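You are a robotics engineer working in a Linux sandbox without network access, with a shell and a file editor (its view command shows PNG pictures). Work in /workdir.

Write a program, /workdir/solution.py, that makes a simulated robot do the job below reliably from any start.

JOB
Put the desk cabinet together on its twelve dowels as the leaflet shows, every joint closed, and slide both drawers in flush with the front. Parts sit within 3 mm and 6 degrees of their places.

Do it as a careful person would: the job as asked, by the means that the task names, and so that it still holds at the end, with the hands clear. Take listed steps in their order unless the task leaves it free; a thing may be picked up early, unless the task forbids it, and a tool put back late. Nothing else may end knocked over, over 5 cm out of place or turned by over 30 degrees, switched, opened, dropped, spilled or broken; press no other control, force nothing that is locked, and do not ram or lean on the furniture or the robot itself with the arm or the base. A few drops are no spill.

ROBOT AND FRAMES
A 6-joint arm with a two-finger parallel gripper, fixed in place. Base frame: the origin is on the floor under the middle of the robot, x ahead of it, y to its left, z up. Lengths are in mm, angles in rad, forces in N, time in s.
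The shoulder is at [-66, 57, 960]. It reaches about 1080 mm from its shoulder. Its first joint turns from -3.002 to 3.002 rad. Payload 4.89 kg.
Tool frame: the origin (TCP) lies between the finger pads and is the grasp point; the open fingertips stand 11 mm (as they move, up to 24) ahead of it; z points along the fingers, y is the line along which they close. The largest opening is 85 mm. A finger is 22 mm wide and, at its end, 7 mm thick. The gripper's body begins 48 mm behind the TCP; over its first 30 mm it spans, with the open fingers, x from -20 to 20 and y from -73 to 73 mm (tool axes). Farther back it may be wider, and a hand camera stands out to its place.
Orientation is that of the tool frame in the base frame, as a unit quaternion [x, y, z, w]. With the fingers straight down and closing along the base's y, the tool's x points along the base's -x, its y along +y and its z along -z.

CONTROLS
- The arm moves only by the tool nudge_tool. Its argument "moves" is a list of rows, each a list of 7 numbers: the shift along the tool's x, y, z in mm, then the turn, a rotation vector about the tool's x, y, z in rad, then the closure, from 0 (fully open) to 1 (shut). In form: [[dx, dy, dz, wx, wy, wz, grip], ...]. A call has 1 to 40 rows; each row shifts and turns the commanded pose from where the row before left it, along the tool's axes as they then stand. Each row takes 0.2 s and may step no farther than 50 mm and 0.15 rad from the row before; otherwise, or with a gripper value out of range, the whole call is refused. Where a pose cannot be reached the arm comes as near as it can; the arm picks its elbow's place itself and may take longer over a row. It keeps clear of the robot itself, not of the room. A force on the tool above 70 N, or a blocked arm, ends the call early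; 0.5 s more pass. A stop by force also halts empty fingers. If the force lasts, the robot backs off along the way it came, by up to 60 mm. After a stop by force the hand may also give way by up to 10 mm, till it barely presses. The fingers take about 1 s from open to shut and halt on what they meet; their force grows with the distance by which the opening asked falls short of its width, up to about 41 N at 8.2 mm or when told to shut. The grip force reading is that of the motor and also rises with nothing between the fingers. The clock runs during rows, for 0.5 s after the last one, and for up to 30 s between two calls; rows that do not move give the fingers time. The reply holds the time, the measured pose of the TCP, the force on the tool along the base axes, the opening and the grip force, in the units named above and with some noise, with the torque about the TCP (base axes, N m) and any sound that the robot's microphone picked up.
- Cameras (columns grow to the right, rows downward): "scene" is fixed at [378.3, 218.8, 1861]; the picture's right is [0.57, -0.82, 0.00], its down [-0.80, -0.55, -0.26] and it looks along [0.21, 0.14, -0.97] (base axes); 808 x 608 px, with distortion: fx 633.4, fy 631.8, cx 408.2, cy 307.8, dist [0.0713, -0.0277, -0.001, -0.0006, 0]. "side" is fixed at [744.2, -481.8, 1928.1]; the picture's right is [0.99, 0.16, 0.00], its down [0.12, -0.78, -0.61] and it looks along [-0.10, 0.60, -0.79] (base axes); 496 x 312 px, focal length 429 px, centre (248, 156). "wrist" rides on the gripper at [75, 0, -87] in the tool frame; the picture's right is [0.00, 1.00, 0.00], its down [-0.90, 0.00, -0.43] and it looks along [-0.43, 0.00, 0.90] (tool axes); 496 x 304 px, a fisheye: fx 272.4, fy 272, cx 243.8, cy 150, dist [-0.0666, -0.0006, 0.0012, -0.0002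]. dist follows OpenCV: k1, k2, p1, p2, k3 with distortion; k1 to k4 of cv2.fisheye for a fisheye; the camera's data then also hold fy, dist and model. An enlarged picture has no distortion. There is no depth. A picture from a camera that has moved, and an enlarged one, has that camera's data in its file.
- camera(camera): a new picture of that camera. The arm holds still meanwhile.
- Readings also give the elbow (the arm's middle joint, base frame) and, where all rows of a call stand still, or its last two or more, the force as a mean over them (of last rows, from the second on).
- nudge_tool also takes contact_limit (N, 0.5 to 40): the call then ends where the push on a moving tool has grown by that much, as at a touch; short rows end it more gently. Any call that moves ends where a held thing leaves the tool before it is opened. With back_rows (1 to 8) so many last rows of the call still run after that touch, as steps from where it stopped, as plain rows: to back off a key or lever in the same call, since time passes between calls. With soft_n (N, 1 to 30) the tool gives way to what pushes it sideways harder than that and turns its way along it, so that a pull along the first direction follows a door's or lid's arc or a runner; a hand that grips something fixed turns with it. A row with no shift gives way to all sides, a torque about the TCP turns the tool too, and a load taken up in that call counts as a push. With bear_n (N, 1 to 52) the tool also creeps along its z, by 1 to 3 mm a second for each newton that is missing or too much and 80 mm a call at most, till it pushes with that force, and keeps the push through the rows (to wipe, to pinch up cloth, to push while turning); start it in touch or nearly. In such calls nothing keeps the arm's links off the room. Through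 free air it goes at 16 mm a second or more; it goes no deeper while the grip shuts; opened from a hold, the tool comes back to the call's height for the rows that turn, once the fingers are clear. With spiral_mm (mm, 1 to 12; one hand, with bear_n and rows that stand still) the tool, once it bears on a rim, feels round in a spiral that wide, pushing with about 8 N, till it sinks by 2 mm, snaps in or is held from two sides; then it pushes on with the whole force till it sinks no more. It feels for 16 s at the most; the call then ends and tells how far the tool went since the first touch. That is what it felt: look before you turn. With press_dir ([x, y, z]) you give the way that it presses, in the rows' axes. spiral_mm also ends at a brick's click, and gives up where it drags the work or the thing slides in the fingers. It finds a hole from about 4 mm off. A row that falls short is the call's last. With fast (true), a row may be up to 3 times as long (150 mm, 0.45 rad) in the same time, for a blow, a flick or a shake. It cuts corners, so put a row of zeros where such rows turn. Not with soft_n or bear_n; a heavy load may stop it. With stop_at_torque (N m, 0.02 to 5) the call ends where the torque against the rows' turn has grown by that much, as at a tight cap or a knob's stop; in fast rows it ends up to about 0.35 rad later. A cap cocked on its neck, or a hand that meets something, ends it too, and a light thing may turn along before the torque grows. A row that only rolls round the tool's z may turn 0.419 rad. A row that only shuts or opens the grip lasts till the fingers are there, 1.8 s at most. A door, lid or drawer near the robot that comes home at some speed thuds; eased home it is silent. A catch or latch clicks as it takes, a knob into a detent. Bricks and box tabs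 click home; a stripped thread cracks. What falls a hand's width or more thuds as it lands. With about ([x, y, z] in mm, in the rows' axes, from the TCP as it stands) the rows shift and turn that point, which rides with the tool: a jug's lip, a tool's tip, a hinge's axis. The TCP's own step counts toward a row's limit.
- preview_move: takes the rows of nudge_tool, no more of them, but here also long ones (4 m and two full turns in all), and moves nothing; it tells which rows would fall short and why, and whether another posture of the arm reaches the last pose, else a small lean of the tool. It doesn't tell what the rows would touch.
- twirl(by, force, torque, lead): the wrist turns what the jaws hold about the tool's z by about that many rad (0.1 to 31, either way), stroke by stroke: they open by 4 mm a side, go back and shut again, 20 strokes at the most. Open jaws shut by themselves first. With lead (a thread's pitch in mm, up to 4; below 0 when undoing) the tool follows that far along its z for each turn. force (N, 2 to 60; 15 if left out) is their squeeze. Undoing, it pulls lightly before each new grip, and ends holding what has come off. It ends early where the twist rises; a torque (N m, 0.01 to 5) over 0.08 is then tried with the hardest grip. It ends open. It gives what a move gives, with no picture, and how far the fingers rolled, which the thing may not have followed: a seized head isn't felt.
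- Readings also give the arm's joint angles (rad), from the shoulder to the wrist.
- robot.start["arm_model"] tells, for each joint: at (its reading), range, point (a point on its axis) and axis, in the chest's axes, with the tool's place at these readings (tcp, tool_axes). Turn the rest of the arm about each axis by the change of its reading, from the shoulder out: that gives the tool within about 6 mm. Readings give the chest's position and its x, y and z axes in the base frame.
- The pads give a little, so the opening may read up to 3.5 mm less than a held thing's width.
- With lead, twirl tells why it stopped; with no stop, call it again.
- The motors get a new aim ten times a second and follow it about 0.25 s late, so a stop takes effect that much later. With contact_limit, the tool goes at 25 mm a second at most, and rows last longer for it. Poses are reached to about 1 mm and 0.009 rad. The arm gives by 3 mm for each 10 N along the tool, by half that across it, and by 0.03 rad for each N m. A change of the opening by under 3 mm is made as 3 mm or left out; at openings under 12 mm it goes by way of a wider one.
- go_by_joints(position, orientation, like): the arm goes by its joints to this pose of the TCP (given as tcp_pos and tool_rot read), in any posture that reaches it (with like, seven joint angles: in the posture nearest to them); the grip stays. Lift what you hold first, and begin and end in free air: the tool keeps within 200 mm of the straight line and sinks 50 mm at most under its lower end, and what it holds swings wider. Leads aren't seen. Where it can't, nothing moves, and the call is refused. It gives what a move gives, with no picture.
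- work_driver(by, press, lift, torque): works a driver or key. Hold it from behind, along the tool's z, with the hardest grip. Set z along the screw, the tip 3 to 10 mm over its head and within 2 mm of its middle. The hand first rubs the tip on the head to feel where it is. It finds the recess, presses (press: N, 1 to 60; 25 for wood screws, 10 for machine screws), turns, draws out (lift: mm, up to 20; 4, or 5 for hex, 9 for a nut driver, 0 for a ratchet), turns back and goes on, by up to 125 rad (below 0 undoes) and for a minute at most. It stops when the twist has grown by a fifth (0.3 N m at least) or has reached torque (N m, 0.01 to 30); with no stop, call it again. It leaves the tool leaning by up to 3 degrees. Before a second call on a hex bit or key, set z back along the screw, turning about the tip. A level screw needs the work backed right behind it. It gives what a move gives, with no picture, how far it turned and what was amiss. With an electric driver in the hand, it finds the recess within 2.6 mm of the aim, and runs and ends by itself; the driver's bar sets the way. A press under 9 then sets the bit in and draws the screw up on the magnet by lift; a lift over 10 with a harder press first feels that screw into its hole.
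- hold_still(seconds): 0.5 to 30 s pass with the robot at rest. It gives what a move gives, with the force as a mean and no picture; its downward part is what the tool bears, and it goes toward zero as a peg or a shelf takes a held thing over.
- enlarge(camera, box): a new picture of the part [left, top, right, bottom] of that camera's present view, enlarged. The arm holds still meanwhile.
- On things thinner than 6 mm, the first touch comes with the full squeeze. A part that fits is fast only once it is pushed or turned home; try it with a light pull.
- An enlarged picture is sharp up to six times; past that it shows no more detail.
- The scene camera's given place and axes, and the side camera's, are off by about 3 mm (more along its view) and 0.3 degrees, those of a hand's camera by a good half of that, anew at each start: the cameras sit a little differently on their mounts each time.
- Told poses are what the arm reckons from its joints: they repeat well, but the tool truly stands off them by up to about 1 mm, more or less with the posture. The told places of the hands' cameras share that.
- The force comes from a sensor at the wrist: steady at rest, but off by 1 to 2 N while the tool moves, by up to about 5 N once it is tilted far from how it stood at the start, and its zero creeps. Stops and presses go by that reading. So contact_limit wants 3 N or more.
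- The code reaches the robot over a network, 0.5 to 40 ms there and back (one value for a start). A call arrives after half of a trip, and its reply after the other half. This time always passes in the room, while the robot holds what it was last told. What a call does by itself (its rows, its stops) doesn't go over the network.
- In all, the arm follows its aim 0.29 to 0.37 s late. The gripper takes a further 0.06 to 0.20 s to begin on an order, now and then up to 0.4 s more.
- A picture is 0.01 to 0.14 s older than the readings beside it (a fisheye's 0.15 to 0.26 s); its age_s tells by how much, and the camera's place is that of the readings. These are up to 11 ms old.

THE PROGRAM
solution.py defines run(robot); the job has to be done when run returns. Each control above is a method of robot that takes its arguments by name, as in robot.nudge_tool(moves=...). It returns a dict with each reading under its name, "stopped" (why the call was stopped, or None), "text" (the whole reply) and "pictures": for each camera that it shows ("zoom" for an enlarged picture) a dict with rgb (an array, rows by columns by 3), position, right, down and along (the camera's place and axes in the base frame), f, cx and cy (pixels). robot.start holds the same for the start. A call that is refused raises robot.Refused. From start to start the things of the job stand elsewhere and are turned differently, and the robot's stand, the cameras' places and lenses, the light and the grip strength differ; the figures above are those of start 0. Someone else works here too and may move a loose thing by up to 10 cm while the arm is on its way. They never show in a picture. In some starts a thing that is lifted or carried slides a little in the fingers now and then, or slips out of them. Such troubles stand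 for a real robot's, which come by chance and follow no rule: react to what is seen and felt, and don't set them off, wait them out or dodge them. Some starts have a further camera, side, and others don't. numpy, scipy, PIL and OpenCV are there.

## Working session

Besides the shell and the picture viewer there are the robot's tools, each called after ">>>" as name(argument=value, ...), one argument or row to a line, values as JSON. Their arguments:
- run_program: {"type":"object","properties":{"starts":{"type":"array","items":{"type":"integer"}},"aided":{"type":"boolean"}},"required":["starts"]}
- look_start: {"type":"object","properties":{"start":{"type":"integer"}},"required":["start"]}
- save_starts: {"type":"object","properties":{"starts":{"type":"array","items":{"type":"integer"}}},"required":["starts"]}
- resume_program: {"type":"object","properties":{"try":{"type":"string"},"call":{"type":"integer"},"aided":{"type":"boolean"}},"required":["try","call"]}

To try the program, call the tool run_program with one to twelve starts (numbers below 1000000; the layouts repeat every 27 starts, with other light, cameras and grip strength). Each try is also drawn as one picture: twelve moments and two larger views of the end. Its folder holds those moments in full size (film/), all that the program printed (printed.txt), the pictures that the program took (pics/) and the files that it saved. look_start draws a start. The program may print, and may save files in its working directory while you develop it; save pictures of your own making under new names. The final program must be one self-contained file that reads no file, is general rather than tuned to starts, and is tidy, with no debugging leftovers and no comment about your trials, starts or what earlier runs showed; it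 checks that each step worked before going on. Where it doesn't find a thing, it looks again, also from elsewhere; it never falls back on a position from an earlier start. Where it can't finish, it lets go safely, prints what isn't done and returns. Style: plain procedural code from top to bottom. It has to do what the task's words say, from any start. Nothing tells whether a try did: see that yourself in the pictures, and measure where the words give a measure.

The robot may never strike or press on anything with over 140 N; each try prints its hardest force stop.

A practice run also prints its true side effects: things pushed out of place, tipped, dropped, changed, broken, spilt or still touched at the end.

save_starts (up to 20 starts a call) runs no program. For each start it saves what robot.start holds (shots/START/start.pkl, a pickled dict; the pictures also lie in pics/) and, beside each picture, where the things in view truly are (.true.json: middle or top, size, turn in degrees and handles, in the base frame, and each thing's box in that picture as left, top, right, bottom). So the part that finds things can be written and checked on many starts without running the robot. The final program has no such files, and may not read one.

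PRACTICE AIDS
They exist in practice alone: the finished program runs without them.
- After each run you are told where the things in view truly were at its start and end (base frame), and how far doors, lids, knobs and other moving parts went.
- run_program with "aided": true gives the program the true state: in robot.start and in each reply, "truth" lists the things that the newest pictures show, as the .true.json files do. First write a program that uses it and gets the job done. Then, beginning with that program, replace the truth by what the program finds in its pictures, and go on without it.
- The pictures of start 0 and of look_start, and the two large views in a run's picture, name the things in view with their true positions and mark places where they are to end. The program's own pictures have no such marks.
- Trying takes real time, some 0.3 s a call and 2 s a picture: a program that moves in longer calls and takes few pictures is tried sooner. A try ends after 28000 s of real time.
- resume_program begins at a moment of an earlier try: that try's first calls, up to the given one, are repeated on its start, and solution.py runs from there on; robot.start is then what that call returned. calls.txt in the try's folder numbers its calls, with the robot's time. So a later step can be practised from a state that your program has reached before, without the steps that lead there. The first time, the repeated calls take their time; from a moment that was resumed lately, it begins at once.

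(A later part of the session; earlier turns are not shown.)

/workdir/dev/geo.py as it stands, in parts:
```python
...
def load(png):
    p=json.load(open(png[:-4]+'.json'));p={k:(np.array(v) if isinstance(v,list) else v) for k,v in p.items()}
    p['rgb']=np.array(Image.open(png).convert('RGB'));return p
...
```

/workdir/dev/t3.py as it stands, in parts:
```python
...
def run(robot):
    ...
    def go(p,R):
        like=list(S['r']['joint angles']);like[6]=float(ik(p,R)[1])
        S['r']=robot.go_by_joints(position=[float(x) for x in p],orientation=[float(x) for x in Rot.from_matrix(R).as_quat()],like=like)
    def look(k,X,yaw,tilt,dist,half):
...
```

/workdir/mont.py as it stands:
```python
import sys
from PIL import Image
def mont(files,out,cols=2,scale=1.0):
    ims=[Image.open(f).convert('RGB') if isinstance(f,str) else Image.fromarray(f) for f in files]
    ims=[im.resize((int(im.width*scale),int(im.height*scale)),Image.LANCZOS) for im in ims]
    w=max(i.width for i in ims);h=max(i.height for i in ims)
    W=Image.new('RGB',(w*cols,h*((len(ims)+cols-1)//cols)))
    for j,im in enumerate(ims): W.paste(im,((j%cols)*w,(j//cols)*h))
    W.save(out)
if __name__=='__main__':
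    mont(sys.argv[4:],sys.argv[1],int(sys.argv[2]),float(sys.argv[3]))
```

View /workdir/pics/a.png

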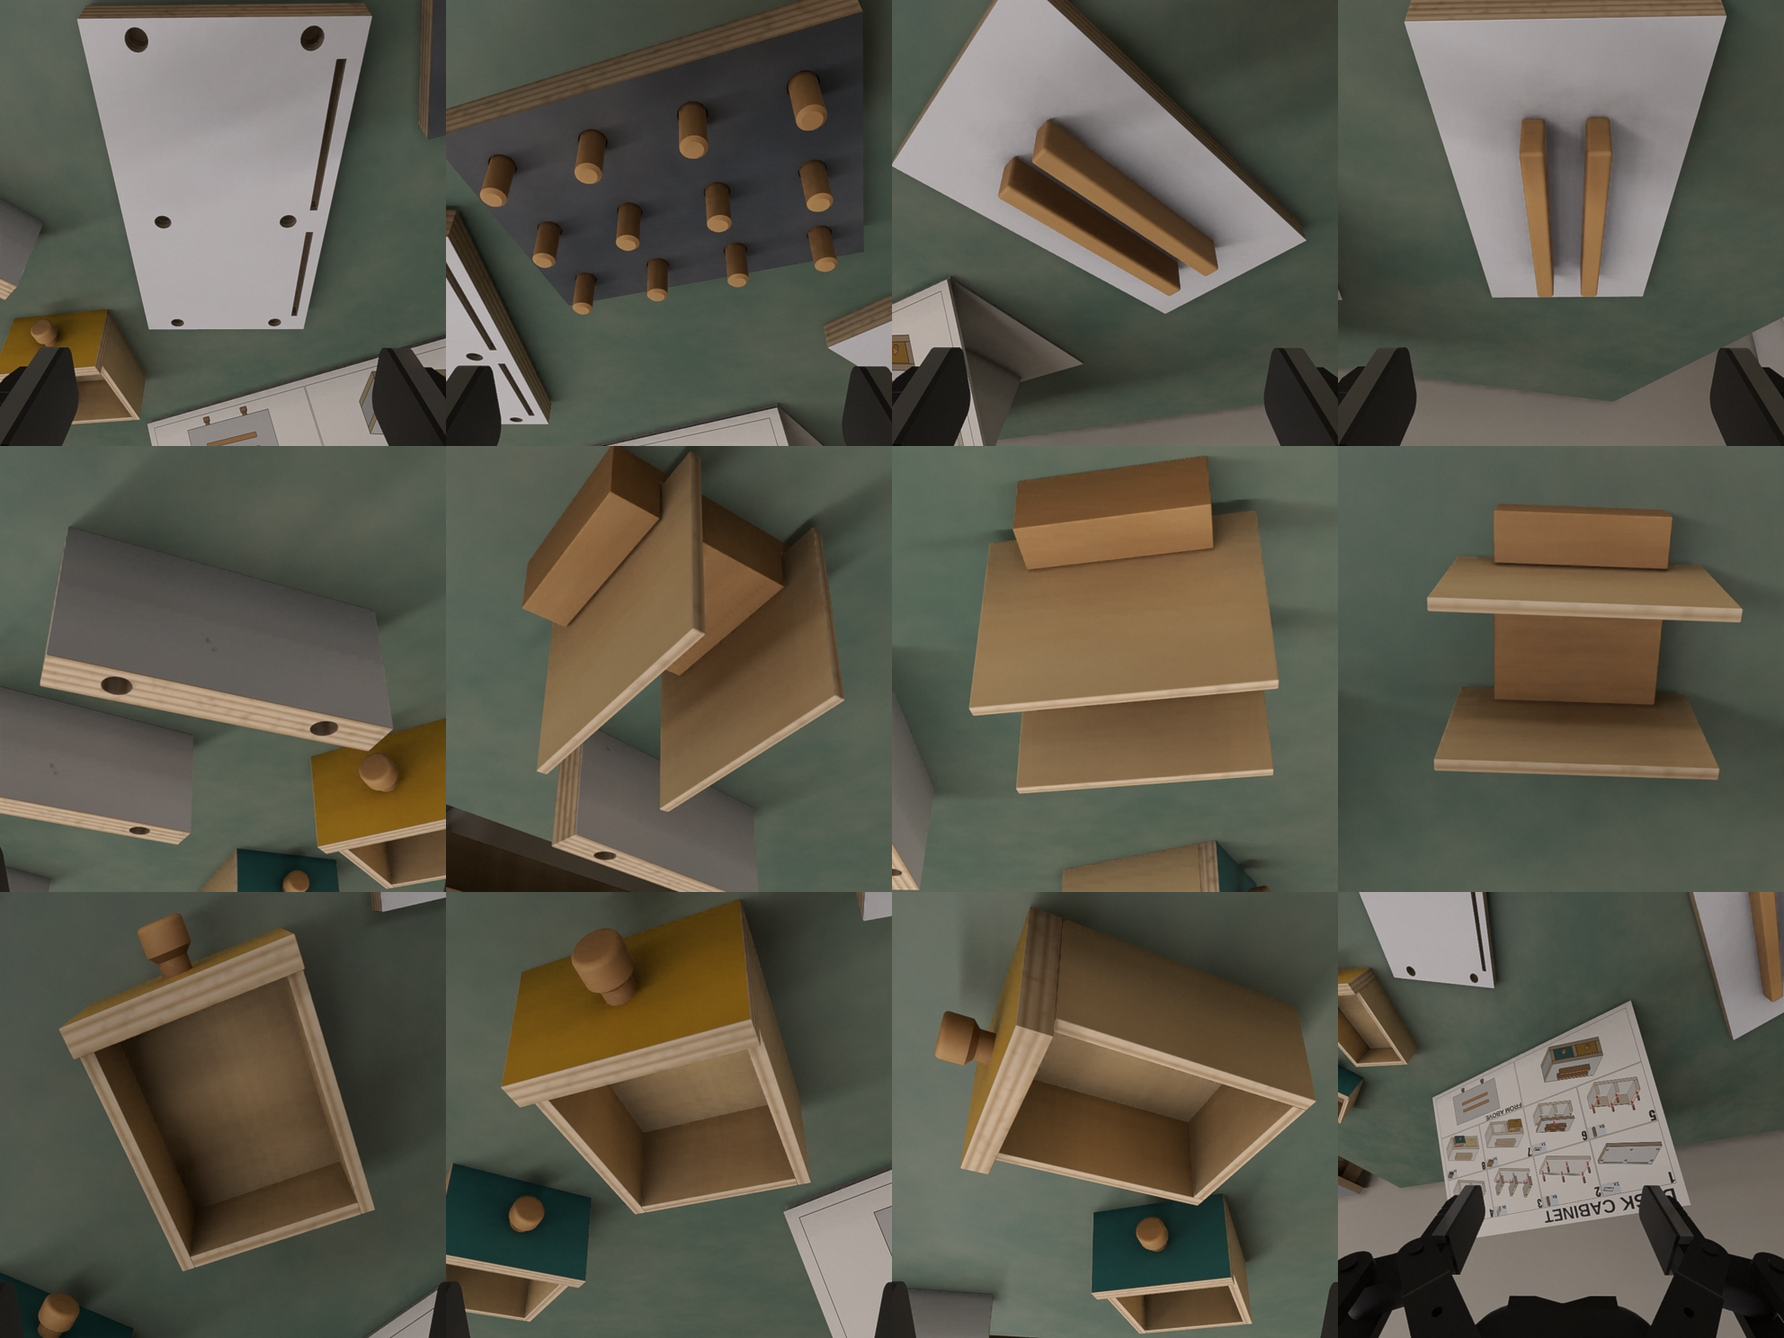

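```bash
cd /workdir/dev; cat > b_vision.py <<'E'
# ---------------------------------------------------------------- poses

def pose(p=(0, 0, 0), yaw=0.0, R=None):
    T = np.eye(4)
    T[:3, :3] = Rotation.from_rotvec([0, 0, yaw]).as_matrix() if R is None else R
    T[:3, 3] = p
    return T


def step(v):
    """The pose of a shift v[:3] and a rotation vector v[3:]."""
    return pose(v[:3], R=Rotation.from_rotvec(np.array(v[3:], float)).as_matrix())


def shift(x=0.0, y=0.0, z=0.0):
    return pose((x, y, z))


def inv(T):
    return pose(-T[:3, :3].T @ T[:3, 3], R=T[:3, :3].T)


def at(T, P):
    return np.asarray(P, float) @ T[:3, :3].T + T[:3, 3]


def yaw_of(T):
    return math.atan2(T[1, 0], T[0, 0])


def turn_of(T):
    return Rotation.from_matrix(T[:3, :3]).as_rotvec()


def tilt_of(T):
    return math.acos(min(1.0, max(-1.0, T[2, 2])))


def wrap(a, period=2 * math.pi):
    return (a + period / 2) % period - period / 2


def unit(v):
    v = np.asarray(v, float)
    return v / np.maximum(np.linalg.norm(v, axis=-1, keepdims=True), 1e-9)


# ---------------------------------------------------------------- fitting a shape's edges to pictures

def project(view, P):
    Q = at(inv(view["T"]), P)
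    return Q[..., :2] / np.maximum(Q[..., 2:], 1e-3) * view["f"] + view["c"]


def segment(a, b, pitch):
    a, b = np.array(a, float), np.array(b, float)
    n = max(1, int(round(np.linalg.norm(b - a) / pitch - 0.3)))
    return a + np.outer((np.arange(n) + 0.5) / n, b - a), np.tile(unit(b - a), (n, 1))


def box_edges(box):
    edges = []
    for axis in range(3):
        for i in (0, 1):
            for j in (0, 1):
                a = np.zeros(3)
                a[(axis + 1) % 3], a[(axis + 2) % 3] = box[i][(axis + 1) % 3], box[j][(axis + 2) % 3]
                b = a.copy()
                a[axis], b[axis] = box[0][axis], box[1][axis]
                edges.append((a, b))
    return edges


def outline(shape, eye):
    """Points on a shape's edges and the edges' directions, for an eye given in the shape's frame."""
    pitch = shape.get("pitch", 4.0)
    lines = list(shape.get("lines", []))
    rings = list(shape.get("rings", []))
    for box in shape.get("boxes", []):
        lines += box_edges(box)
    found = []
    for a, b, radius in shape.get("rods", []):
        a, b = np.array(a, float), np.array(b, float)
        axis = unit(b - a)
        out = eye - a - axis * ((eye - a) @ axis)
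        far = np.linalg.norm(out)
        if far > 2 * radius:
            k = radius / far
            for side in (-1, 1):
                rim = radius * (k * out / far + side * math.sqrt(1 - k * k) * np.cross(axis, out / far))
                found.append(segment(a + rim, b + rim, 1.5))
    for centre, axis, radius, half in rings:
        axis = np.array(axis, float)
        u = np.roll(np.abs(axis), 1)
        angle = np.arange(20)[:, None] * math.pi / 10
        spoke = np.cos(angle) * u + np.sin(angle) * np.cross(axis, u)
        facing = spoke @ unit(eye - np.array(centre))
        keep = facing * half > 0.03 if half else np.full(20, (eye - np.array(centre)) @ axis > 0)
        found.append(((centre + radius * spoke)[keep], np.cross(axis, spoke)[keep]))
    found += [segment(a, b, pitch) for a, b in lines]
    return np.concatenate([f[0] for f in found]), np.concatenate([f[1] for f in found])


def solids(shape, T, grow=0.0):
    """A shape's body as a list of (pose, low corner, high corner)."""
    return [(T, np.array(lo) - grow, np.array(hi) + grow) for lo, hi in shape.get("boxes", []) + shape.get("bulk", [])]


def hidden(eye, P, bodies):
    behind = np.zeros(len(P), bool)
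    for T, lo, hi in bodies:
        back = inv(T)
        e = at(back, eye)
        d = at(back, P) - e
        d[np.abs(d) < 1e-9] = 1e-9
        t0, t1 = (lo - e) / d, (hi - e) / d
        enter, leave = np.minimum(t0, t1).max(1), np.maximum(t0, t1).min(1)
        behind |= (enter < leave) & (enter < 1) & (leave > 0)
    return behind


def edge_profiles(view, shape, T, others, reach):
    """For each visible edge point: how much the picture looks like an edge, along the edge's normal."""
    eye = view["T"][:3, 3]
    P, D = outline(shape, at(inv(T), eye))
    W = at(T, P)
    uv = project(view, W)
    size = np.array(view["img"].shape[1::-1])
    along = project(view, at(T, P + D)) - uv
    scale = view["f"] / np.linalg.norm(W - eye, axis=1)
    keep = (uv > 4).all(1) & (uv < size - 5).all(1) & (np.linalg.norm(along, axis=1) > 0.3 * scale)
    keep &= at(inv(view["T"]), W)[:, 2] > 20
    keep[keep] = ~hidden(eye, W[keep], solids(shape, T, -0.08) + list(others) + view["hand"])
    if keep.sum() < 3:
        return None
    P, uv, along = P[keep], uv[keep], unit(along[keep])
    normal = along[:, ::-1] * [1, -1]
    n = int(min(90, reach * np.median(scale[keep]))) + 6
    s = np.arange(-n, n + 1)
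    colour = 0
    for k in (-2, -1, 0, 1, 2):
        q = (uv[:, None] + s[None, :, None] * normal[:, None] + k * along[:, None]).astype(np.float32)
        colour = colour + cv2.remap(view["img"], q[..., 0], q[..., 1], cv2.INTER_LINEAR, borderMode=cv2.BORDER_REPLICATE) / 5
    slope = ndimage.gaussian_filter1d(colour, 1.0, axis=1, order=1, mode="nearest")
    tint = slope - slope.mean(2, keepdims=True)
    g = np.sqrt(slope.mean(2) ** 2 + 4 * (tint ** 2).sum(2))
    left, right = np.roll(g, 1, 1), np.roll(g, -1, 1)
    peak = (g >= left) & (g > right)
    peak[:, [0, -1]] = False
    where = s + np.clip(0.5 * (left - right) / np.minimum(left - 2 * g + right, -1e-9), -0.5, 0.5)
    strength = np.where(peak, g ** 2 / (g ** 2 + EDGE_CONTRAST ** 2), 0)
    return dict(view=view, P=P, uv=uv, normal=normal, where=where, strength=strength, n=n, scale=np.median(scale[keep]))


def offsets(prof, T):
    return ((project(prof["view"], at(T, prof["P"])) - prof["uv"]) * prof["normal"]).sum(1)


def jacobian(prof, T):
    d = offsets(prof, T)
    return d, np.stack([(offsets(prof, T @ step(np.eye(6)[k] * h)) - d) / h for k, h in enumerate([0.1] * 3 + [1e-3] * 3)], 1)


def nearest_edge(prof, d, width):
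    vote = prof["strength"] * np.exp(-0.5 * ((prof["where"] - d[:, None]) / width) ** 2)
    best = vote.argmax(1)
    rows = np.arange(len(d))
    return prof["where"][rows, best], vote[rows, best]


def search(views, shape, T, span, others):
    """The best pose on a grid round T; span gives the half range along and about each of the shape's axes."""
    span = np.array(span, float)
    arm = np.abs(outline(shape, at(inv(T), views[0]["T"][:3, 3]))[0]).max()
    extent = span * np.repeat([1.0, arm], 3)
    profs = [p for p in (edge_profiles(v, shape, T, others, np.linalg.norm(extent)) for v in views) if p]
    if not profs:
        return T
    cell = max(extent.max() / 12, 1.5 / min(p["scale"] for p in profs))
    while np.prod(2 * np.ceil(extent / cell) + 1) > 12000:
        cell *= 1.1
    axes = [np.linspace(-s, s, 2 * int(np.ceil(e / cell)) + 1) for s, e in zip(span, extent)]
    grid = np.stack(np.meshgrid(*axes, indexing="ij"), -1).reshape(-1, 6).astype(np.float32)
    total = 0
    for p in profs:
        width = max(1.0, 0.6 * cell * p["scale"])
        soft = p["strength"].copy()
        for k in range(1, int(2 * width) + 1):
            near = p["strength"] * math.exp(-0.5 * (k / width) ** 2)
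            soft[:, k:] = np.maximum(soft[:, k:], near[:, :-k])
            soft[:, :-k] = np.maximum(soft[:, :-k], near[:, k:])
        J = jacobian(p, T)[1].astype(np.float32)
        for i in range(len(J)):
            total = total + soft[i][np.clip((grid @ J[i] + p["n"] + 0.5).astype(int), 0, 2 * p["n"])]
    total = total * (1 - 0.01 * ((grid / np.maximum(span, 1e-6)) ** 2).sum(1))
    return T @ step(grid[np.argmax(total)].astype(float))


def fit(views, shape, T, slack, span=None, others=()):
    """Fits a shape's pose to the pictures' edges. slack: how far it may go along and about each of its axes.

    Gives the pose, the share of its visible edges that the pictures show, and the matched edge points."""
    if span is not None:
        span = np.array(span, float)
        T = search(views, shape, T, span, others)
        if span[:3].max() > 6:
            T = search(views, shape, T, span / 4, others)
    slack = np.array(slack, float)
    gone = np.zeros(6)
    for widths in ((3.0, 2.5, 2.0), (1.5, 1.2, 1.0, 1.0)):
        profs = [p for p in (edge_profiles(v, shape, T, others, 2.0) for v in views) if p]
        if not profs:
            return T, 0.0, []
        for width in widths:
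            H, b = np.eye(6), -gone
            for p in profs:
                d, J = jacobian(p, T)
                where, vote = nearest_edge(p, d, width)
                J = J * slack
                H = H + J.T @ (J * vote[:, None])
                b = b + J.T @ (vote * (where - d))
            move = np.linalg.solve(H, b)
            gone = gone + move
            T = T @ step(move * slack)
    matches = []
    for p in profs:
        where, vote = nearest_edge(p, offsets(p, T), 1.2)
        matches.append(dict(p, uv=p["uv"] + where[:, None] * p["normal"], vote=vote))
    return T, float(np.concatenate([m["vote"] for m in matches]).mean()), matches
E
cat > devlib.py <<'E'
import math, pickle, sys, json, time
import numpy as np, cv2
from scipy import ndimage, optimize
from scipy.spatial.transform import Rotation
from PIL import Image
EDGE_CONTRAST=0.02
np.set_printoptions(precision=2,suppress=True,linewidth=170)
exec(open('/workdir/dev/b_vision.py').read())
def mkview(p,mount=np.eye(4)):
    R=Rotation.from_matrix(np.stack([p['right'],p['down'],p['along']],1)).as_matrix()
    return dict(T=pose(p['position'],R=R)@mount,f=p['f'],c=np.array([p['cx'],p['cy']]),rgb=p['rgb'],img=np.log(p['rgb'].astype(np.float32)+20),hand=[])
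def draw(view,shape,T,others=(),up=2):
    im=cv2.resize(view['rgb'],None,fx=up,fy=up,interpolation=cv2.INTER_CUBIC)
    p=edge_profiles(view,shape,T,others,2)
    if p:
        w,v=nearest_edge(p,offsets(p,T),1.2)
        for q,x in zip(p['uv'],v): cv2.circle(im,tuple(int(a) for a in np.round(((q+0.5)*up-0.5)*8)),10,(0,255,0) if x>0.4 else (255,0,0),-1,cv2.LINE_AA,3)
    return im
sys.path.insert(0,'/workdir')
from mont import mont
E
cat > dims.py <<'E'
from devlib import *
D=pickle.load(open('../runs/007_start2/D.pkl','rb'))
Z=(0,0,1)
def base(d):
    L,W,H,hx,hy,r,g0,g1,gy0,gy1,hy2=d
    lines=[]
    for s in (-1,1):
        c=[(s*g0,gy0,H),(s*g1,gy0,H),(s*g1,gy1,H),(s*g0,gy1,H)];lines+=[(c[i],c[i-1]) for i in range(4)]
    return dict(boxes=[((-L,-W,0),(L,W,H))],rings=[((x,y,H),Z,r,0) for x in (-hx,0,hx) for y in (-hy2,hy)],lines=lines)
def upright(d):
    L,W,H,a,b,r=d
    return dict(boxes=[((-L,-W,0),(L,W,H))],rings=[((x,0,H),Z,r,0) for x in (-a,b)],pitch=3)
def top(d):
    L,W,H,l,y0,y1,h,o=d
    return dict(boxes=[((-L,-W,0),(L,W,H)),((-l,y0+o,H),(l,y1+o,h)),((-l,-y1+o,H),(l,-y0+o,h))])
def drawer(d):
    fw,ft,fh,w,l,h,t,kz,kr,k0,k1,tb=d
    return dict(boxes=[((-fw,0,0),(fw,ft,fh))],bulk=[((-w,ft,0),(-w+t,l,h)),((w-t,ft,0),(w,l,h)),((-w,l-tb,0),(w,l,h))],
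      lines=[e for e in box_edges(((-w,ft,0),(w,l,h))) if max(e[0][1],e[1][1])>ft+1]+[((s*(w-t),ft,h),(s*(w-t),l-tb,h)) for s in (-1,1)]+[((-w+t,l-tb,h),(w-t,l-tb,h))],
      rods=[((0,-k0,kz),(0,-k1+2,kz),kr)],rings=[((0,-k1+1.5,kz),(0,-1,0),kr,-1),((0,-k0,kz),(0,-1,0),kr,1)],pitch=3)
def rack(d):
    L,t,H,y,l,w,h,x1,x2=d
    return dict(boxes=[((-L+x1,y-t,0),(L+x1,y+t,H)),((-L+x2,-y-t,0),(L+x2,-y+t,H)),((-l,-w,0),(l,w,h))],pitch=3)
def holder(d):
    L,W,H,h,r,r2,p=d
    c=[(x*p,y*p) for x in (-1.5,-.5,.5,1.5) for y in (-1,0,1)]
    return dict(boxes=[((-L,-W,0),(L,W,H))],rods=[((x,y,H+1),(x,y,h-2),r) for x,y in c],rings=[((x,y,h),Z,r2,0) for x,y in c])
def joint(key,fn,d,T,mount,cal=False,span=(6,6,0,0,0,.06),its=4,zfree=False):
    d=np.array(d,float);pics=[x[0] for x in D[key]]
    for it in range(its):
        views=[mkview(p,step(mount)) for p in pics];sh=fn(d)
        T,sc,M=fit(views,sh,T,[5,5,0,0,0,.1],span if it==0 else None)
        rows=[]
        for v,p in zip(views,pics):
            eye=at(inv(T),v['T'][:3,3]);P0=outline(sh,eye)[0]
            Tv=fit([v],sh,T,[1,1,1,.005,.005,.005],(3,3,0,0,0,0) if cal and it==0 else None)[0] if cal else T
            pr=edge_profiles(v,sh,Tv,(),3);w,vote=nearest_edge(pr,offsets(pr,Tv),[4,3,2,1.2,1.2,1.2][it])
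            idx=np.linalg.norm(pr['P'][:,None]-P0[None],axis=2).argmin(1)
            dP=[]
            for k in range(len(d)):
                for h in (1e-4,-1e-4):
                    P1=outline(fn(d+np.eye(len(d))[k]*h),eye)[0]
                    if P1.shape==P0.shape: break
                dP.append((P1-P0)[idx]/h)
            rows.append((mkview(p),pr['P'],np.array(dP),pr['uv']+w[:,None]*pr['normal'],pr['normal'],vote))
        def res(x):
            Tn=T@step([x[0],x[1],x[3]*zfree,0,0,x[2]]);m=step(mount+x[4:10]*cal);o=[x[4:10]*np.array([.1,.1,.1,50,50,50]),x[10:]*.1,x[3:4]*.01]
            for v,P,dP,uv,n,vote in rows:
                o.append(np.sqrt(vote)*((project(dict(v,T=v['T']@m),at(Tn,P+np.tensordot(x[10:],dP,1)))-uv)*n).sum(1))
            return np.concatenate(o)
        r=optimize.least_squares(res,np.zeros(10+len(d)),loss='soft_l1',f_scale=.5,x_scale='jac');x=r.x
        T=T@step([x[0],x[1],x[3]*zfree,0,0,x[2]]);mount=mount+x[4:10]*cal;d=d+x[10:]
    print(key,'score %.2f rms %.2f'%(sc,np.sqrt(np.mean(r.fun**2))),T[:3,3],round(np.degrees(yaw_of(T)),2),'\n   ',d,mount[:3],mount[3:]*1000)
    return T,d,mount,[draw(mkview(p,step(mount)),fn(d),T) for p in pics]
if __name__=='__main__':
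    rad=np.radians
    T,d,m,ib=joint('base',base,[117,65,21,108,40,5.3,9,99,55,60,40],pose((704,285,740),rad(23)),np.zeros(6),True,its=6,zfree=True)
    z=T[2,3]
    *_,iu=joint('up',upright,[65,9,60,40,40,5.3],pose((756,110,z),rad(70)),m,its=6)
    *_,it=joint('top',top,[117,65,20,65,10,20,46,0],pose((572,661,z),rad(69.7)),m,its=6)
    *_,idr=joint('yellow',drawer,[44,12,57,42,112,53,6,28,9,12,24,6],pose((874,198,z),rad(-58)),m,its=6)
    *_,ir=joint('rack',rack,[44,2.5,66,25,30,45,22,0,0],pose((925,-93,z),rad(-35)),m,its=6)
    *_,ih=joint('dow',holder,[77,57,18,38,5,3.8,40],pose((511.7,387.3,z),rad(-50)),m,its=6)
    mont([ib[4],iu[3],it[3],idr[5],ir[3],ih[3]],'../pics/a.png',3,0.66)
E
time python3 dims.py
```

```text
base score 0.82 rms 0.98 [703.37 284.65 739.53] 24.09 
    [148.18  82.14  21.78 136.66  50.52   6.4   11.5  125.29  72.03  72.03  50.54] [ -1.54  10.45 -76.24] [ -4.49   6.05 -12.44]
up score 0.43 rms 0.59 [758.55 105.72 739.53] 70.8 
    [64.92  8.8  62.32 41.04 39.15  4.53] [ -1.54  10.45 -76.24] [ -4.49   6.05 -12.44]
top score 0.34 rms 0.45 [580.71 656.67 739.53] 70.84 
    [114.66  67.36  25.2   65.88   5.29  20.11  47.23   4.08] [ -1.54  10.45 -76.24] [ -4.49   6.05 -12.44]
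yellow score 0.28 rms 0.49 [867.81 203.26 739.53] -56.12 
    [ 44.73  11.73  57.7   41.97 112.69  52.98   6.74  27.7    9.06  11.56  23.93   6.82] [ -1.54  10.45 -76.24] [ -4.49   6.05 -12.44]
rack score 0.25 rms 0.40 [930.62 -89.   739.53] -34.22 
    [44.56  2.34 65.59 24.86 31.23 45.21 19.34  0.51  0.11] [ -1.54  10.45 -76.24] [ -4.49   6.05 -12.44]
dow score 0.17 rms 0.41 [514.66 383.16 739.53] -46.19 
    [78.34 57.4  17.61 37.04  4.99  4.6  40.17] [ -1.54  10.45 -76.24] [ -4.49   6.05 -12.44]
real	0m9.377s
user	0m13.967s
sys	0m0.304s
```

View /workdir/pics/a.png

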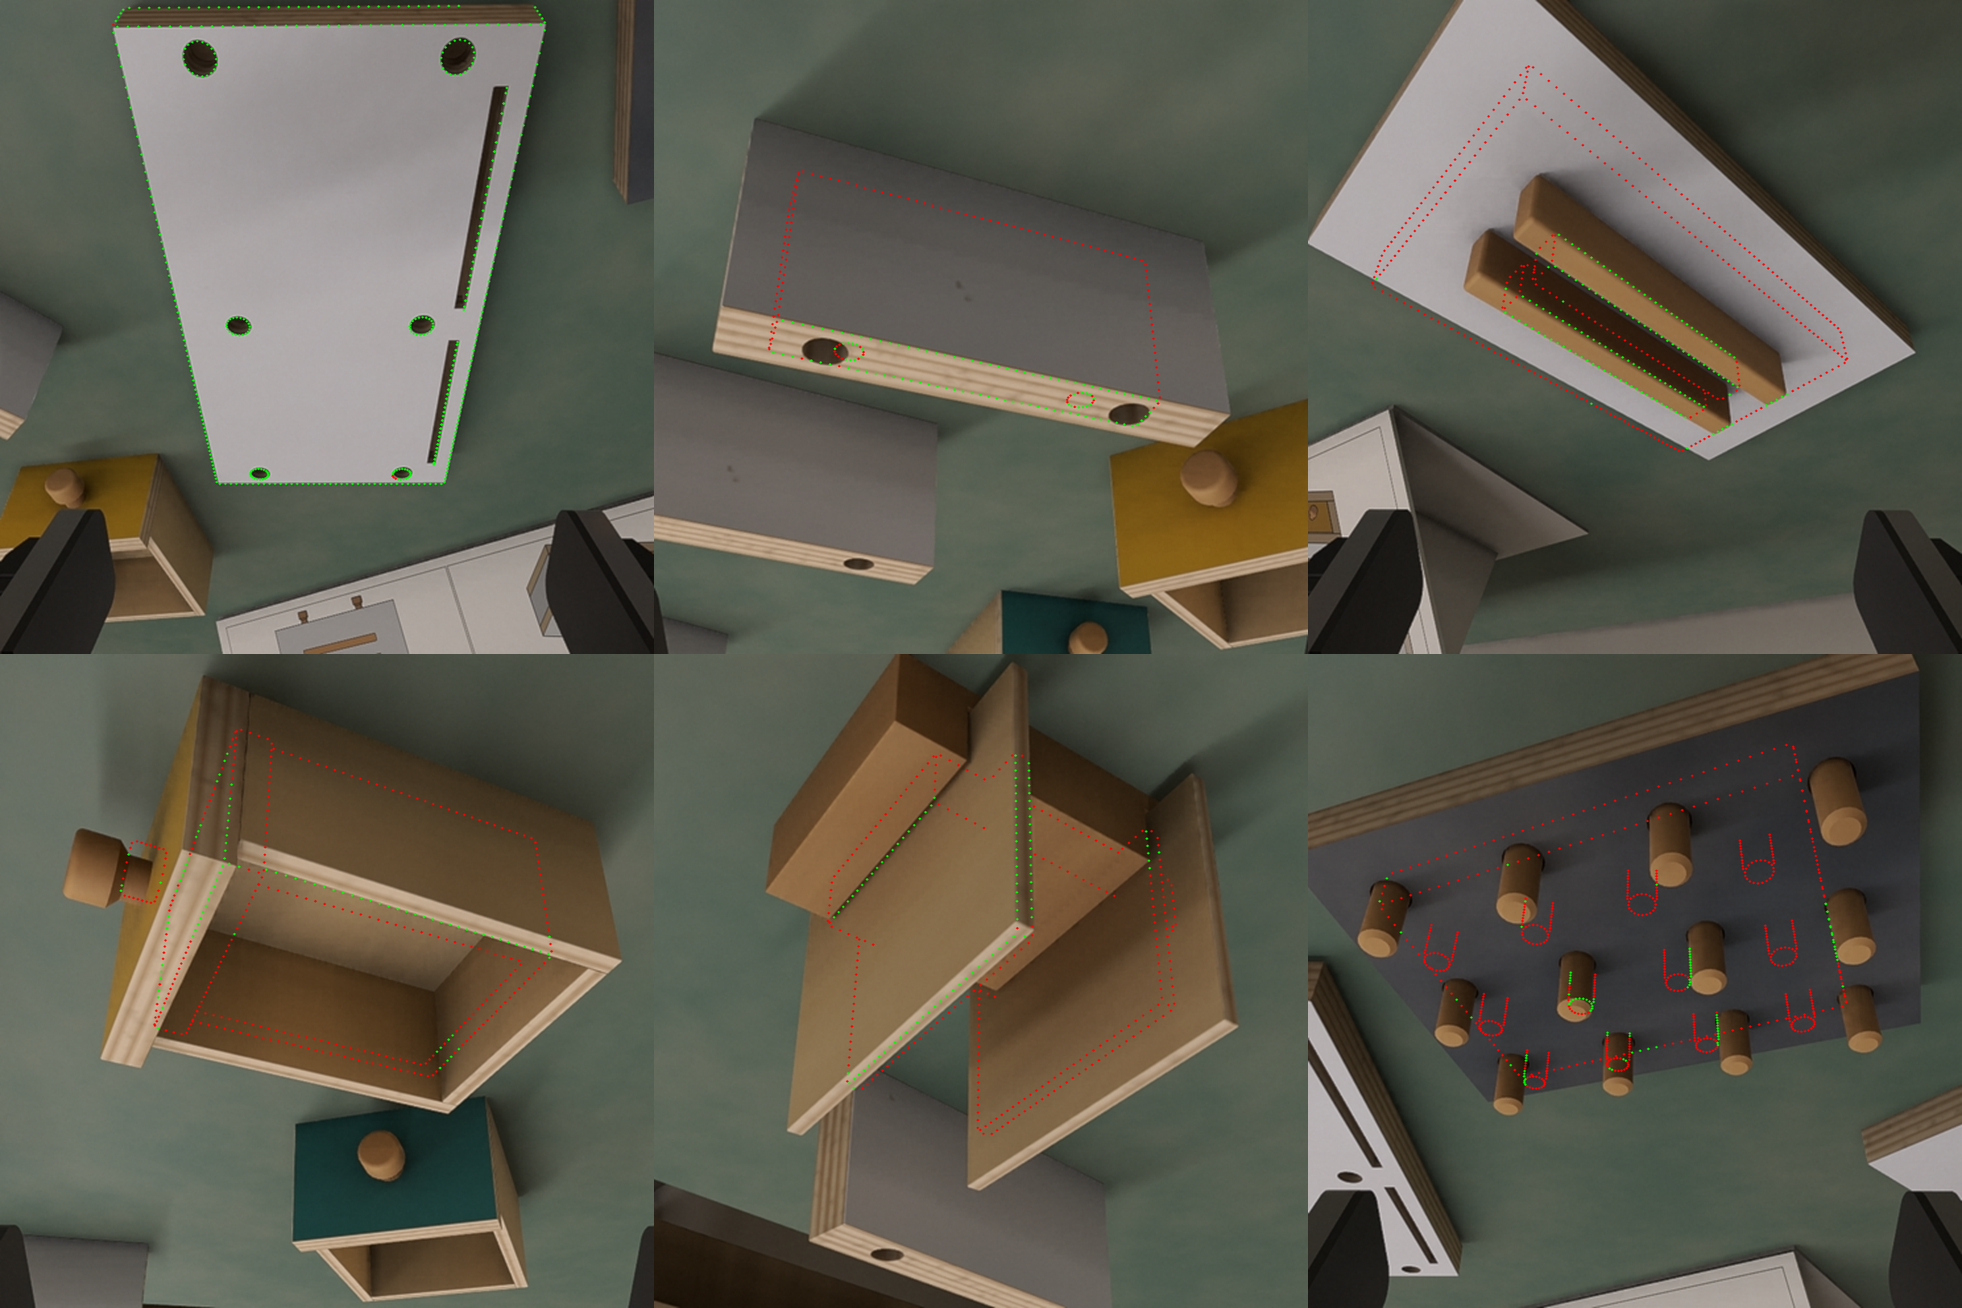

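```bash
cd /workdir/dev; python3 - <<'E'
s=open('dims.py').read()
s=s.replace("L,W,H,hx,hy,r,g0,g1,gy0,gy1,hy2=d","H,hx,hy,r,g0,g1,gy0,gy1,hy2=d;L=117;W=65;z0=21-H;H=21").replace("boxes=[((-L,-W,0),(L,W,H))],rings=[((x,y,H)","boxes=[((-L,-W,z0),(L,W,H))],rings=[((x,y,H)")
s=s.replace("[117,65,21,108,40,5.3,9,99,55,60,40]","[18,108,40,5.3,9,99,52,57,40]").replace("z=T[2,3]","z=T[2,3];pickle.dump((T,m),open('cal7.pkl','wb'))").replace("0.66","0.6")
open('dims.py','w').write(s)
E
python3 dims.py
```

```text
base score 0.81 rms 1.67 [703.44 284.75 739.85] 23.77 
    [ 17.29 107.99  39.97   5.06   9.07  98.98  52.74  57.03  39.95] [-0.34 -0.48 -1.31] [-5.65  3.13 -7.44]
up score 0.61 rms 0.66 [756.05 109.82 739.85] 70.22 
    [64.92  8.98 59.87 39.9  40.15  5.22] [-0.34 -0.48 -1.31] [-5.65  3.13 -7.44]
top score 0.79 rms 0.63 [570.61 661.64 739.85] 70.38 
    [117.02  64.81  17.99  69.51  10.23  21.8   43.01  -0.01] [-0.34 -0.48 -1.31] [-5.65  3.13 -7.44]
yellow score 0.60 rms 0.62 [873.63 197.69 739.85] -57.48 
    [ 44.    11.78  57.4   41.8  112.82  51.27   4.34  27.63   9.13  11.69  21.71   4.61] [-0.34 -0.48 -1.31] [-5.65  3.13 -7.44]
rack score 0.58 rms 0.55 [921.41 -92.34 739.85] -34.56 
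    [44.25  2.02 67.73 25.01 29.95 44.87 21.62 -0.07 -0.01] [-0.34 -0.48 -1.31] [-5.65  3.13 -7.44]
dow score 0.65 rms 0.72 [511.79 386.91 739.85] -49.54 
    [79.93 60.16 17.28 36.16  5.    4.77 40.11] [-0.34 -0.48 -1.31] [-5.65  3.13 -7.44]
```

View /workdir/pics/a.png

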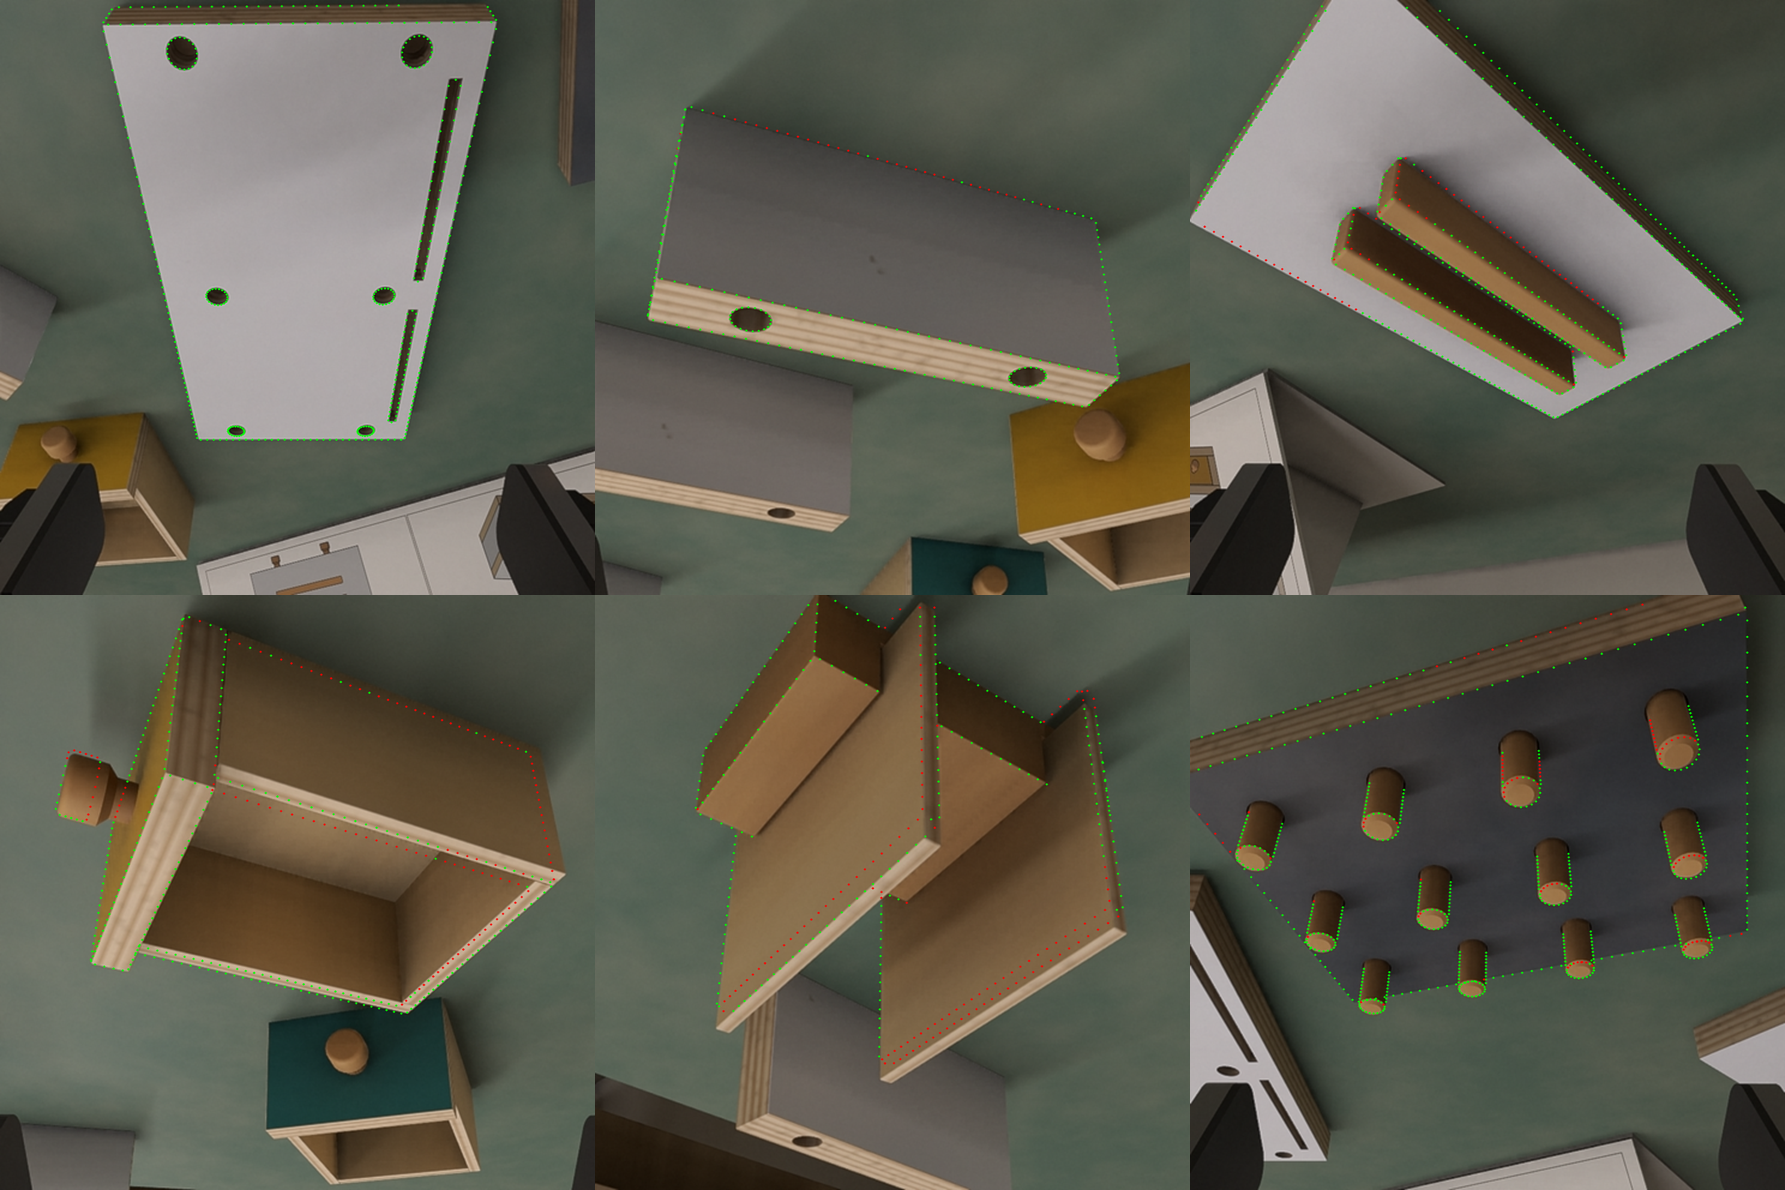

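```bash
cd /workdir/dev; cat > dims2.py <<'E'
from dims import *
T,m=pickle.load(open('cal7.pkl','rb'))
sh=base([18,108,40,5.1,9,99,52.7,57.1,40])
for p,a,b in D['base']:
    v=mkview(p,step(m));Tv,sc,M=fit([v],sh,T,[3,3,3,.02,.02,.02],(3,3,3,0,0,0))
    E=inv(T)@Tv;Tt=pose(a,R=Rotation.from_quat(b).as_matrix());C=inv(Tt)@mkview(p)['T']
    print(round(sc,2),E[:3,3],turn_of(E)*1000,C[:3,3],turn_of(C)*1000,p['f'],p['cx'],p['cy'],p['age_s'])
z=T[2,3];rad=np.radians
def rack(d):
    L,t,H,y,l,w,h,x1,x2,z0=d
    return dict(boxes=[((-L+x1,y-t,z0),(L+x1,y+t,H)),((-L+x2,-y-t,z0),(L+x2,-y+t,H)),((-l,-w,0),(l,w,h))],pitch=3)
*_,idr=joint('yellow',drawer,[44,12,57.5,42,116,53,5,27,9,11,22,5],pose((873.6,197.7,z),rad(-57.5)),m,its=6,span=(2,2,0,0,0,.02))
*_,ir=joint('rack',rack,[44.25,2,74,25,30,45,22,0,0,6],pose((921.4,-92.3,z),rad(-34.6)),m,its=6,span=(2,2,0,0,0,.02))
mont([idr[5],idr[3],idr[0],ir[3],ir[4],ir[1]],'../pics/a.png',3,0.55)
E
python3 dims2.py
```

```text
0.99 [ 2.03  2.76 -0.21] [  7.23 -10.47   1.09] [ 75.94  -1.64 -89.21] [-347.92 -348.58 1542.41] 488.6 247.3 317.4 0.195
0.93 [ 0.2  -0.2   0.12] [ 2.89  2.64 -0.53] [ 76.12  -1.15 -89.  ] [-348.03 -348.45 1544.15] 488.6 247.3 317.4 0.209
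0.9 [-0.24 -0.38  0.01] [-1.53 -0.7   1.11] [ 76.25  -1.65 -89.3 ] [-349.34 -349.92 1542.2 ] 488.6 247.3 317.4 0.198
0.99 [ 0.35  0.15 -0.07] [-1.78  3.5   0.45] [ 76.05  -1.45 -88.9 ] [-348.78 -349.17 1542.4 ] 488.6 247.3 317.4 0.18
0.98 [ 0.12  0.22 -0.57] [-1.72 -0.79  2.43] [ 76.12  -1.42 -88.92] [-347.29 -348.97 1541.62] 488.6 247.3 317.4 0.194
0.99 [-0.52 -0.08 -0.32] [ 4.58  1.06 -1.56] [ 76.05  -1.48 -88.95] [-347.9  -348.05 1542.53] 488.6 247.3 317.4 0.191
0.98 [ 0.08  0.28 -0.26] [ 0.58 -2.08 -0.73] [ 76.12  -1.51 -88.98] [-348.91 -348.07 1541.23] 488.6 247.3 317.4 0.199
yellow score 0.62 rms 0.65 [873.59 197.72 739.85] -57.53 
    [ 44.02  11.78  57.43  41.75 114.31  50.92   3.68  28.45   8.95   8.94  21.33   1.28] [-0.34 -0.48 -1.31] [-5.65  3.13 -7.44]
rack score 0.73 rms 0.65 [921.34 -92.41 739.85] -34.58 
    [44.26  2.08 73.66 24.97 29.93 44.93 21.7  -0.11 -0.    6.29] [-0.34 -0.48 -1.31] [-5.65  3.13 -7.44]
```

View /workdir/pics/a.png

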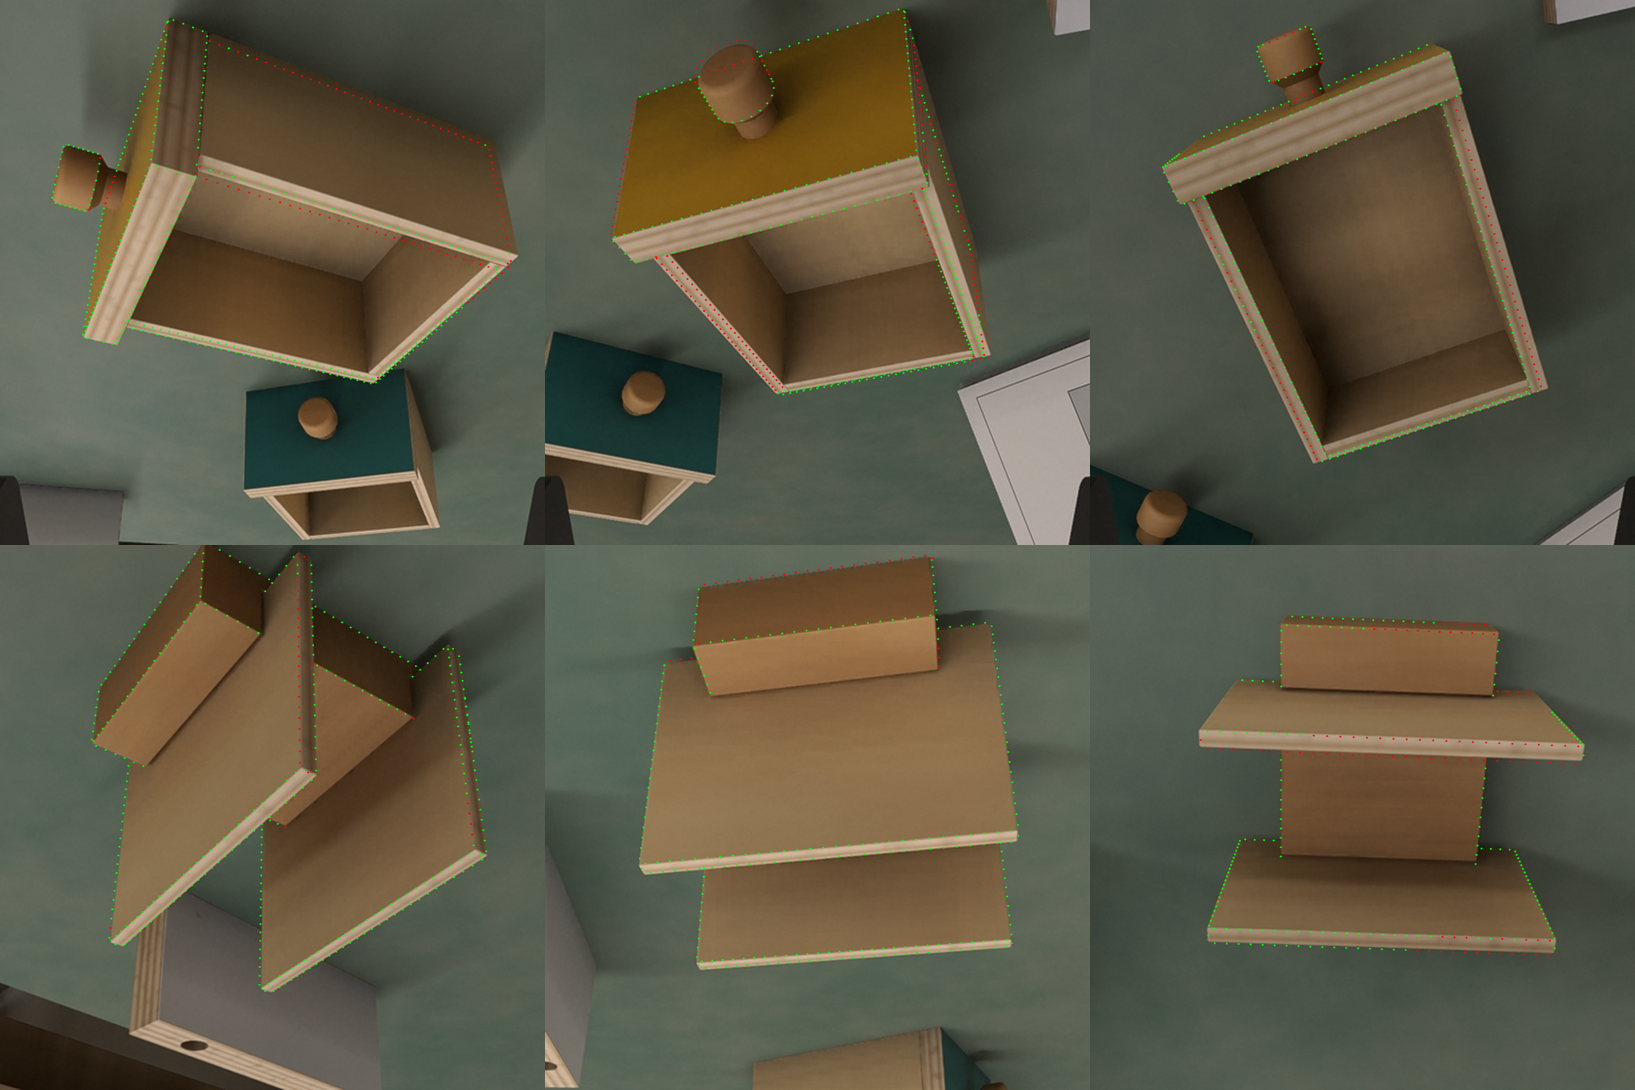

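```bash
cd /workdir/dev; cat > dims2.py <<'E'
from dims import *
rad=np.radians
D['base']=D['base'][1:]
T,d,m,ib=joint('base',base,[18,108,40,5.3,9,99,52,57,40],pose((704,285,740),rad(23)),np.zeros(6),True,its=6,zfree=True)
sh=base([18,108,40,5.1,9,99,52.7,57.1,40])
for p,a,b in D['base']:
    v=mkview(p,step(m));Tv,sc,M=fit([v],sh,T,[3,3,3,.02,.02,.02],(3,3,3,0,0,0))
    E=inv(T)@Tv
    print(round(sc,2),E[:3,3],turn_of(E)*1000)
z=T[2,3]
def rack(d):
    L,t,H,y,l,w,h,x1,x2,z0=d
    return dict(boxes=[((-L+x1,y-t,z0),(L+x1,y+t,H)),((-L+x2,-y-t,z0),(L+x2,-y+t,H)),((-l,-w,0),(l,w,h))],pitch=3)
*_,iu=joint('up',upright,[65,9,60,40,40,5.3],pose((756,110,z),rad(70)),m,its=6)
*_,it=joint('top',top,[117,65,18,70,10,22,43,0],pose((571,661,z),rad(70.3)),m,its=6)
*_,ih=joint('dow',holder,[80,60,18,38,5,3.8,40],pose((511.7,387.3,z),rad(-49.5)),m,its=6,span=(1,1,0,0,0,.01))
*_,idr=joint('yellow',drawer,[44,12,57.5,43.7,114.5,51,5,28,9,11,22,5],pose((873.6,197.7,z),rad(-57.5)),m,its=6,span=(1,1,0,0,0,.01))
*_,ir=joint('rack',rack,[44.25,2,74,25,30,45,22,0,0,6],pose((921.4,-92.3,z),rad(-34.6)),m,its=6,span=(1,1,0,0,0,.01))
mont([idr[5],idr[0],ih[3]],'../pics/a.png',3,0.55)
E
python3 dims2.py
```

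```text
base score 0.92 rms 0.44 [703.35 284.65 740.17] 23.65 
    [ 17.18 107.97  39.95   5.06   9.11  98.94  52.74  57.02  39.95] [ 0.11 -0.58 -1.55] [-6.57  1.73 -5.98]
0.93 [ 0.21 -0.07  0.05] [ 3.83  2.1  -0.33]
0.91 [-0.02 -0.39 -0.05] [-2.27  0.03  1.23]
0.99 [ 0.36  0.15 -0.13] [-0.88  4.07  0.59]
0.98 [ 0.21  0.4  -0.64] [-1.56 -1.73  2.47]
0.99 [-0.26  0.07 -0.41] [ 3.43  0.13 -1.15]
0.98 [ 0.08  0.37 -0.32] [ 1.45 -2.37 -0.69]
up score 0.67 rms 0.59 [756.03 109.97 740.17] 70.21 
    [64.87  8.98 59.68 39.84 40.22  5.24] [ 0.11 -0.58 -1.55] [-6.57  1.73 -5.98]
top score 0.81 rms 0.60 [570.53 661.7  740.17] 70.27 
    [117.09  64.82  17.88  69.48  10.28  21.75  43.01  -0.01] [ 0.11 -0.58 -1.55] [-6.57  1.73 -5.98]
dow score 0.68 rms 0.66 [511.73 387.04 740.17] -49.56 
    [80.09 60.27 17.09 37.64  5.03  3.9  40.17] [ 0.11 -0.58 -1.55] [-6.57  1.73 -5.98]
yellow score 0.77 rms 0.57 [873.35 198.11 740.17] -57.69 
    [ 43.91  11.79  57.41  44.24 115.31  49.08   6.    28.63   8.94   8.95  21.23   6.08] [ 0.11 -0.58 -1.55] [-6.57  1.73 -5.98]
rack score 0.73 rms 0.64 [921.41 -92.25 740.17] -34.71 
    [44.26  2.09 73.42 25.   29.94 44.95 21.57 -0.17 -0.02  6.11] [ 0.11 -0.58 -1.55] [-6.57  1.73 -5.98]
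```

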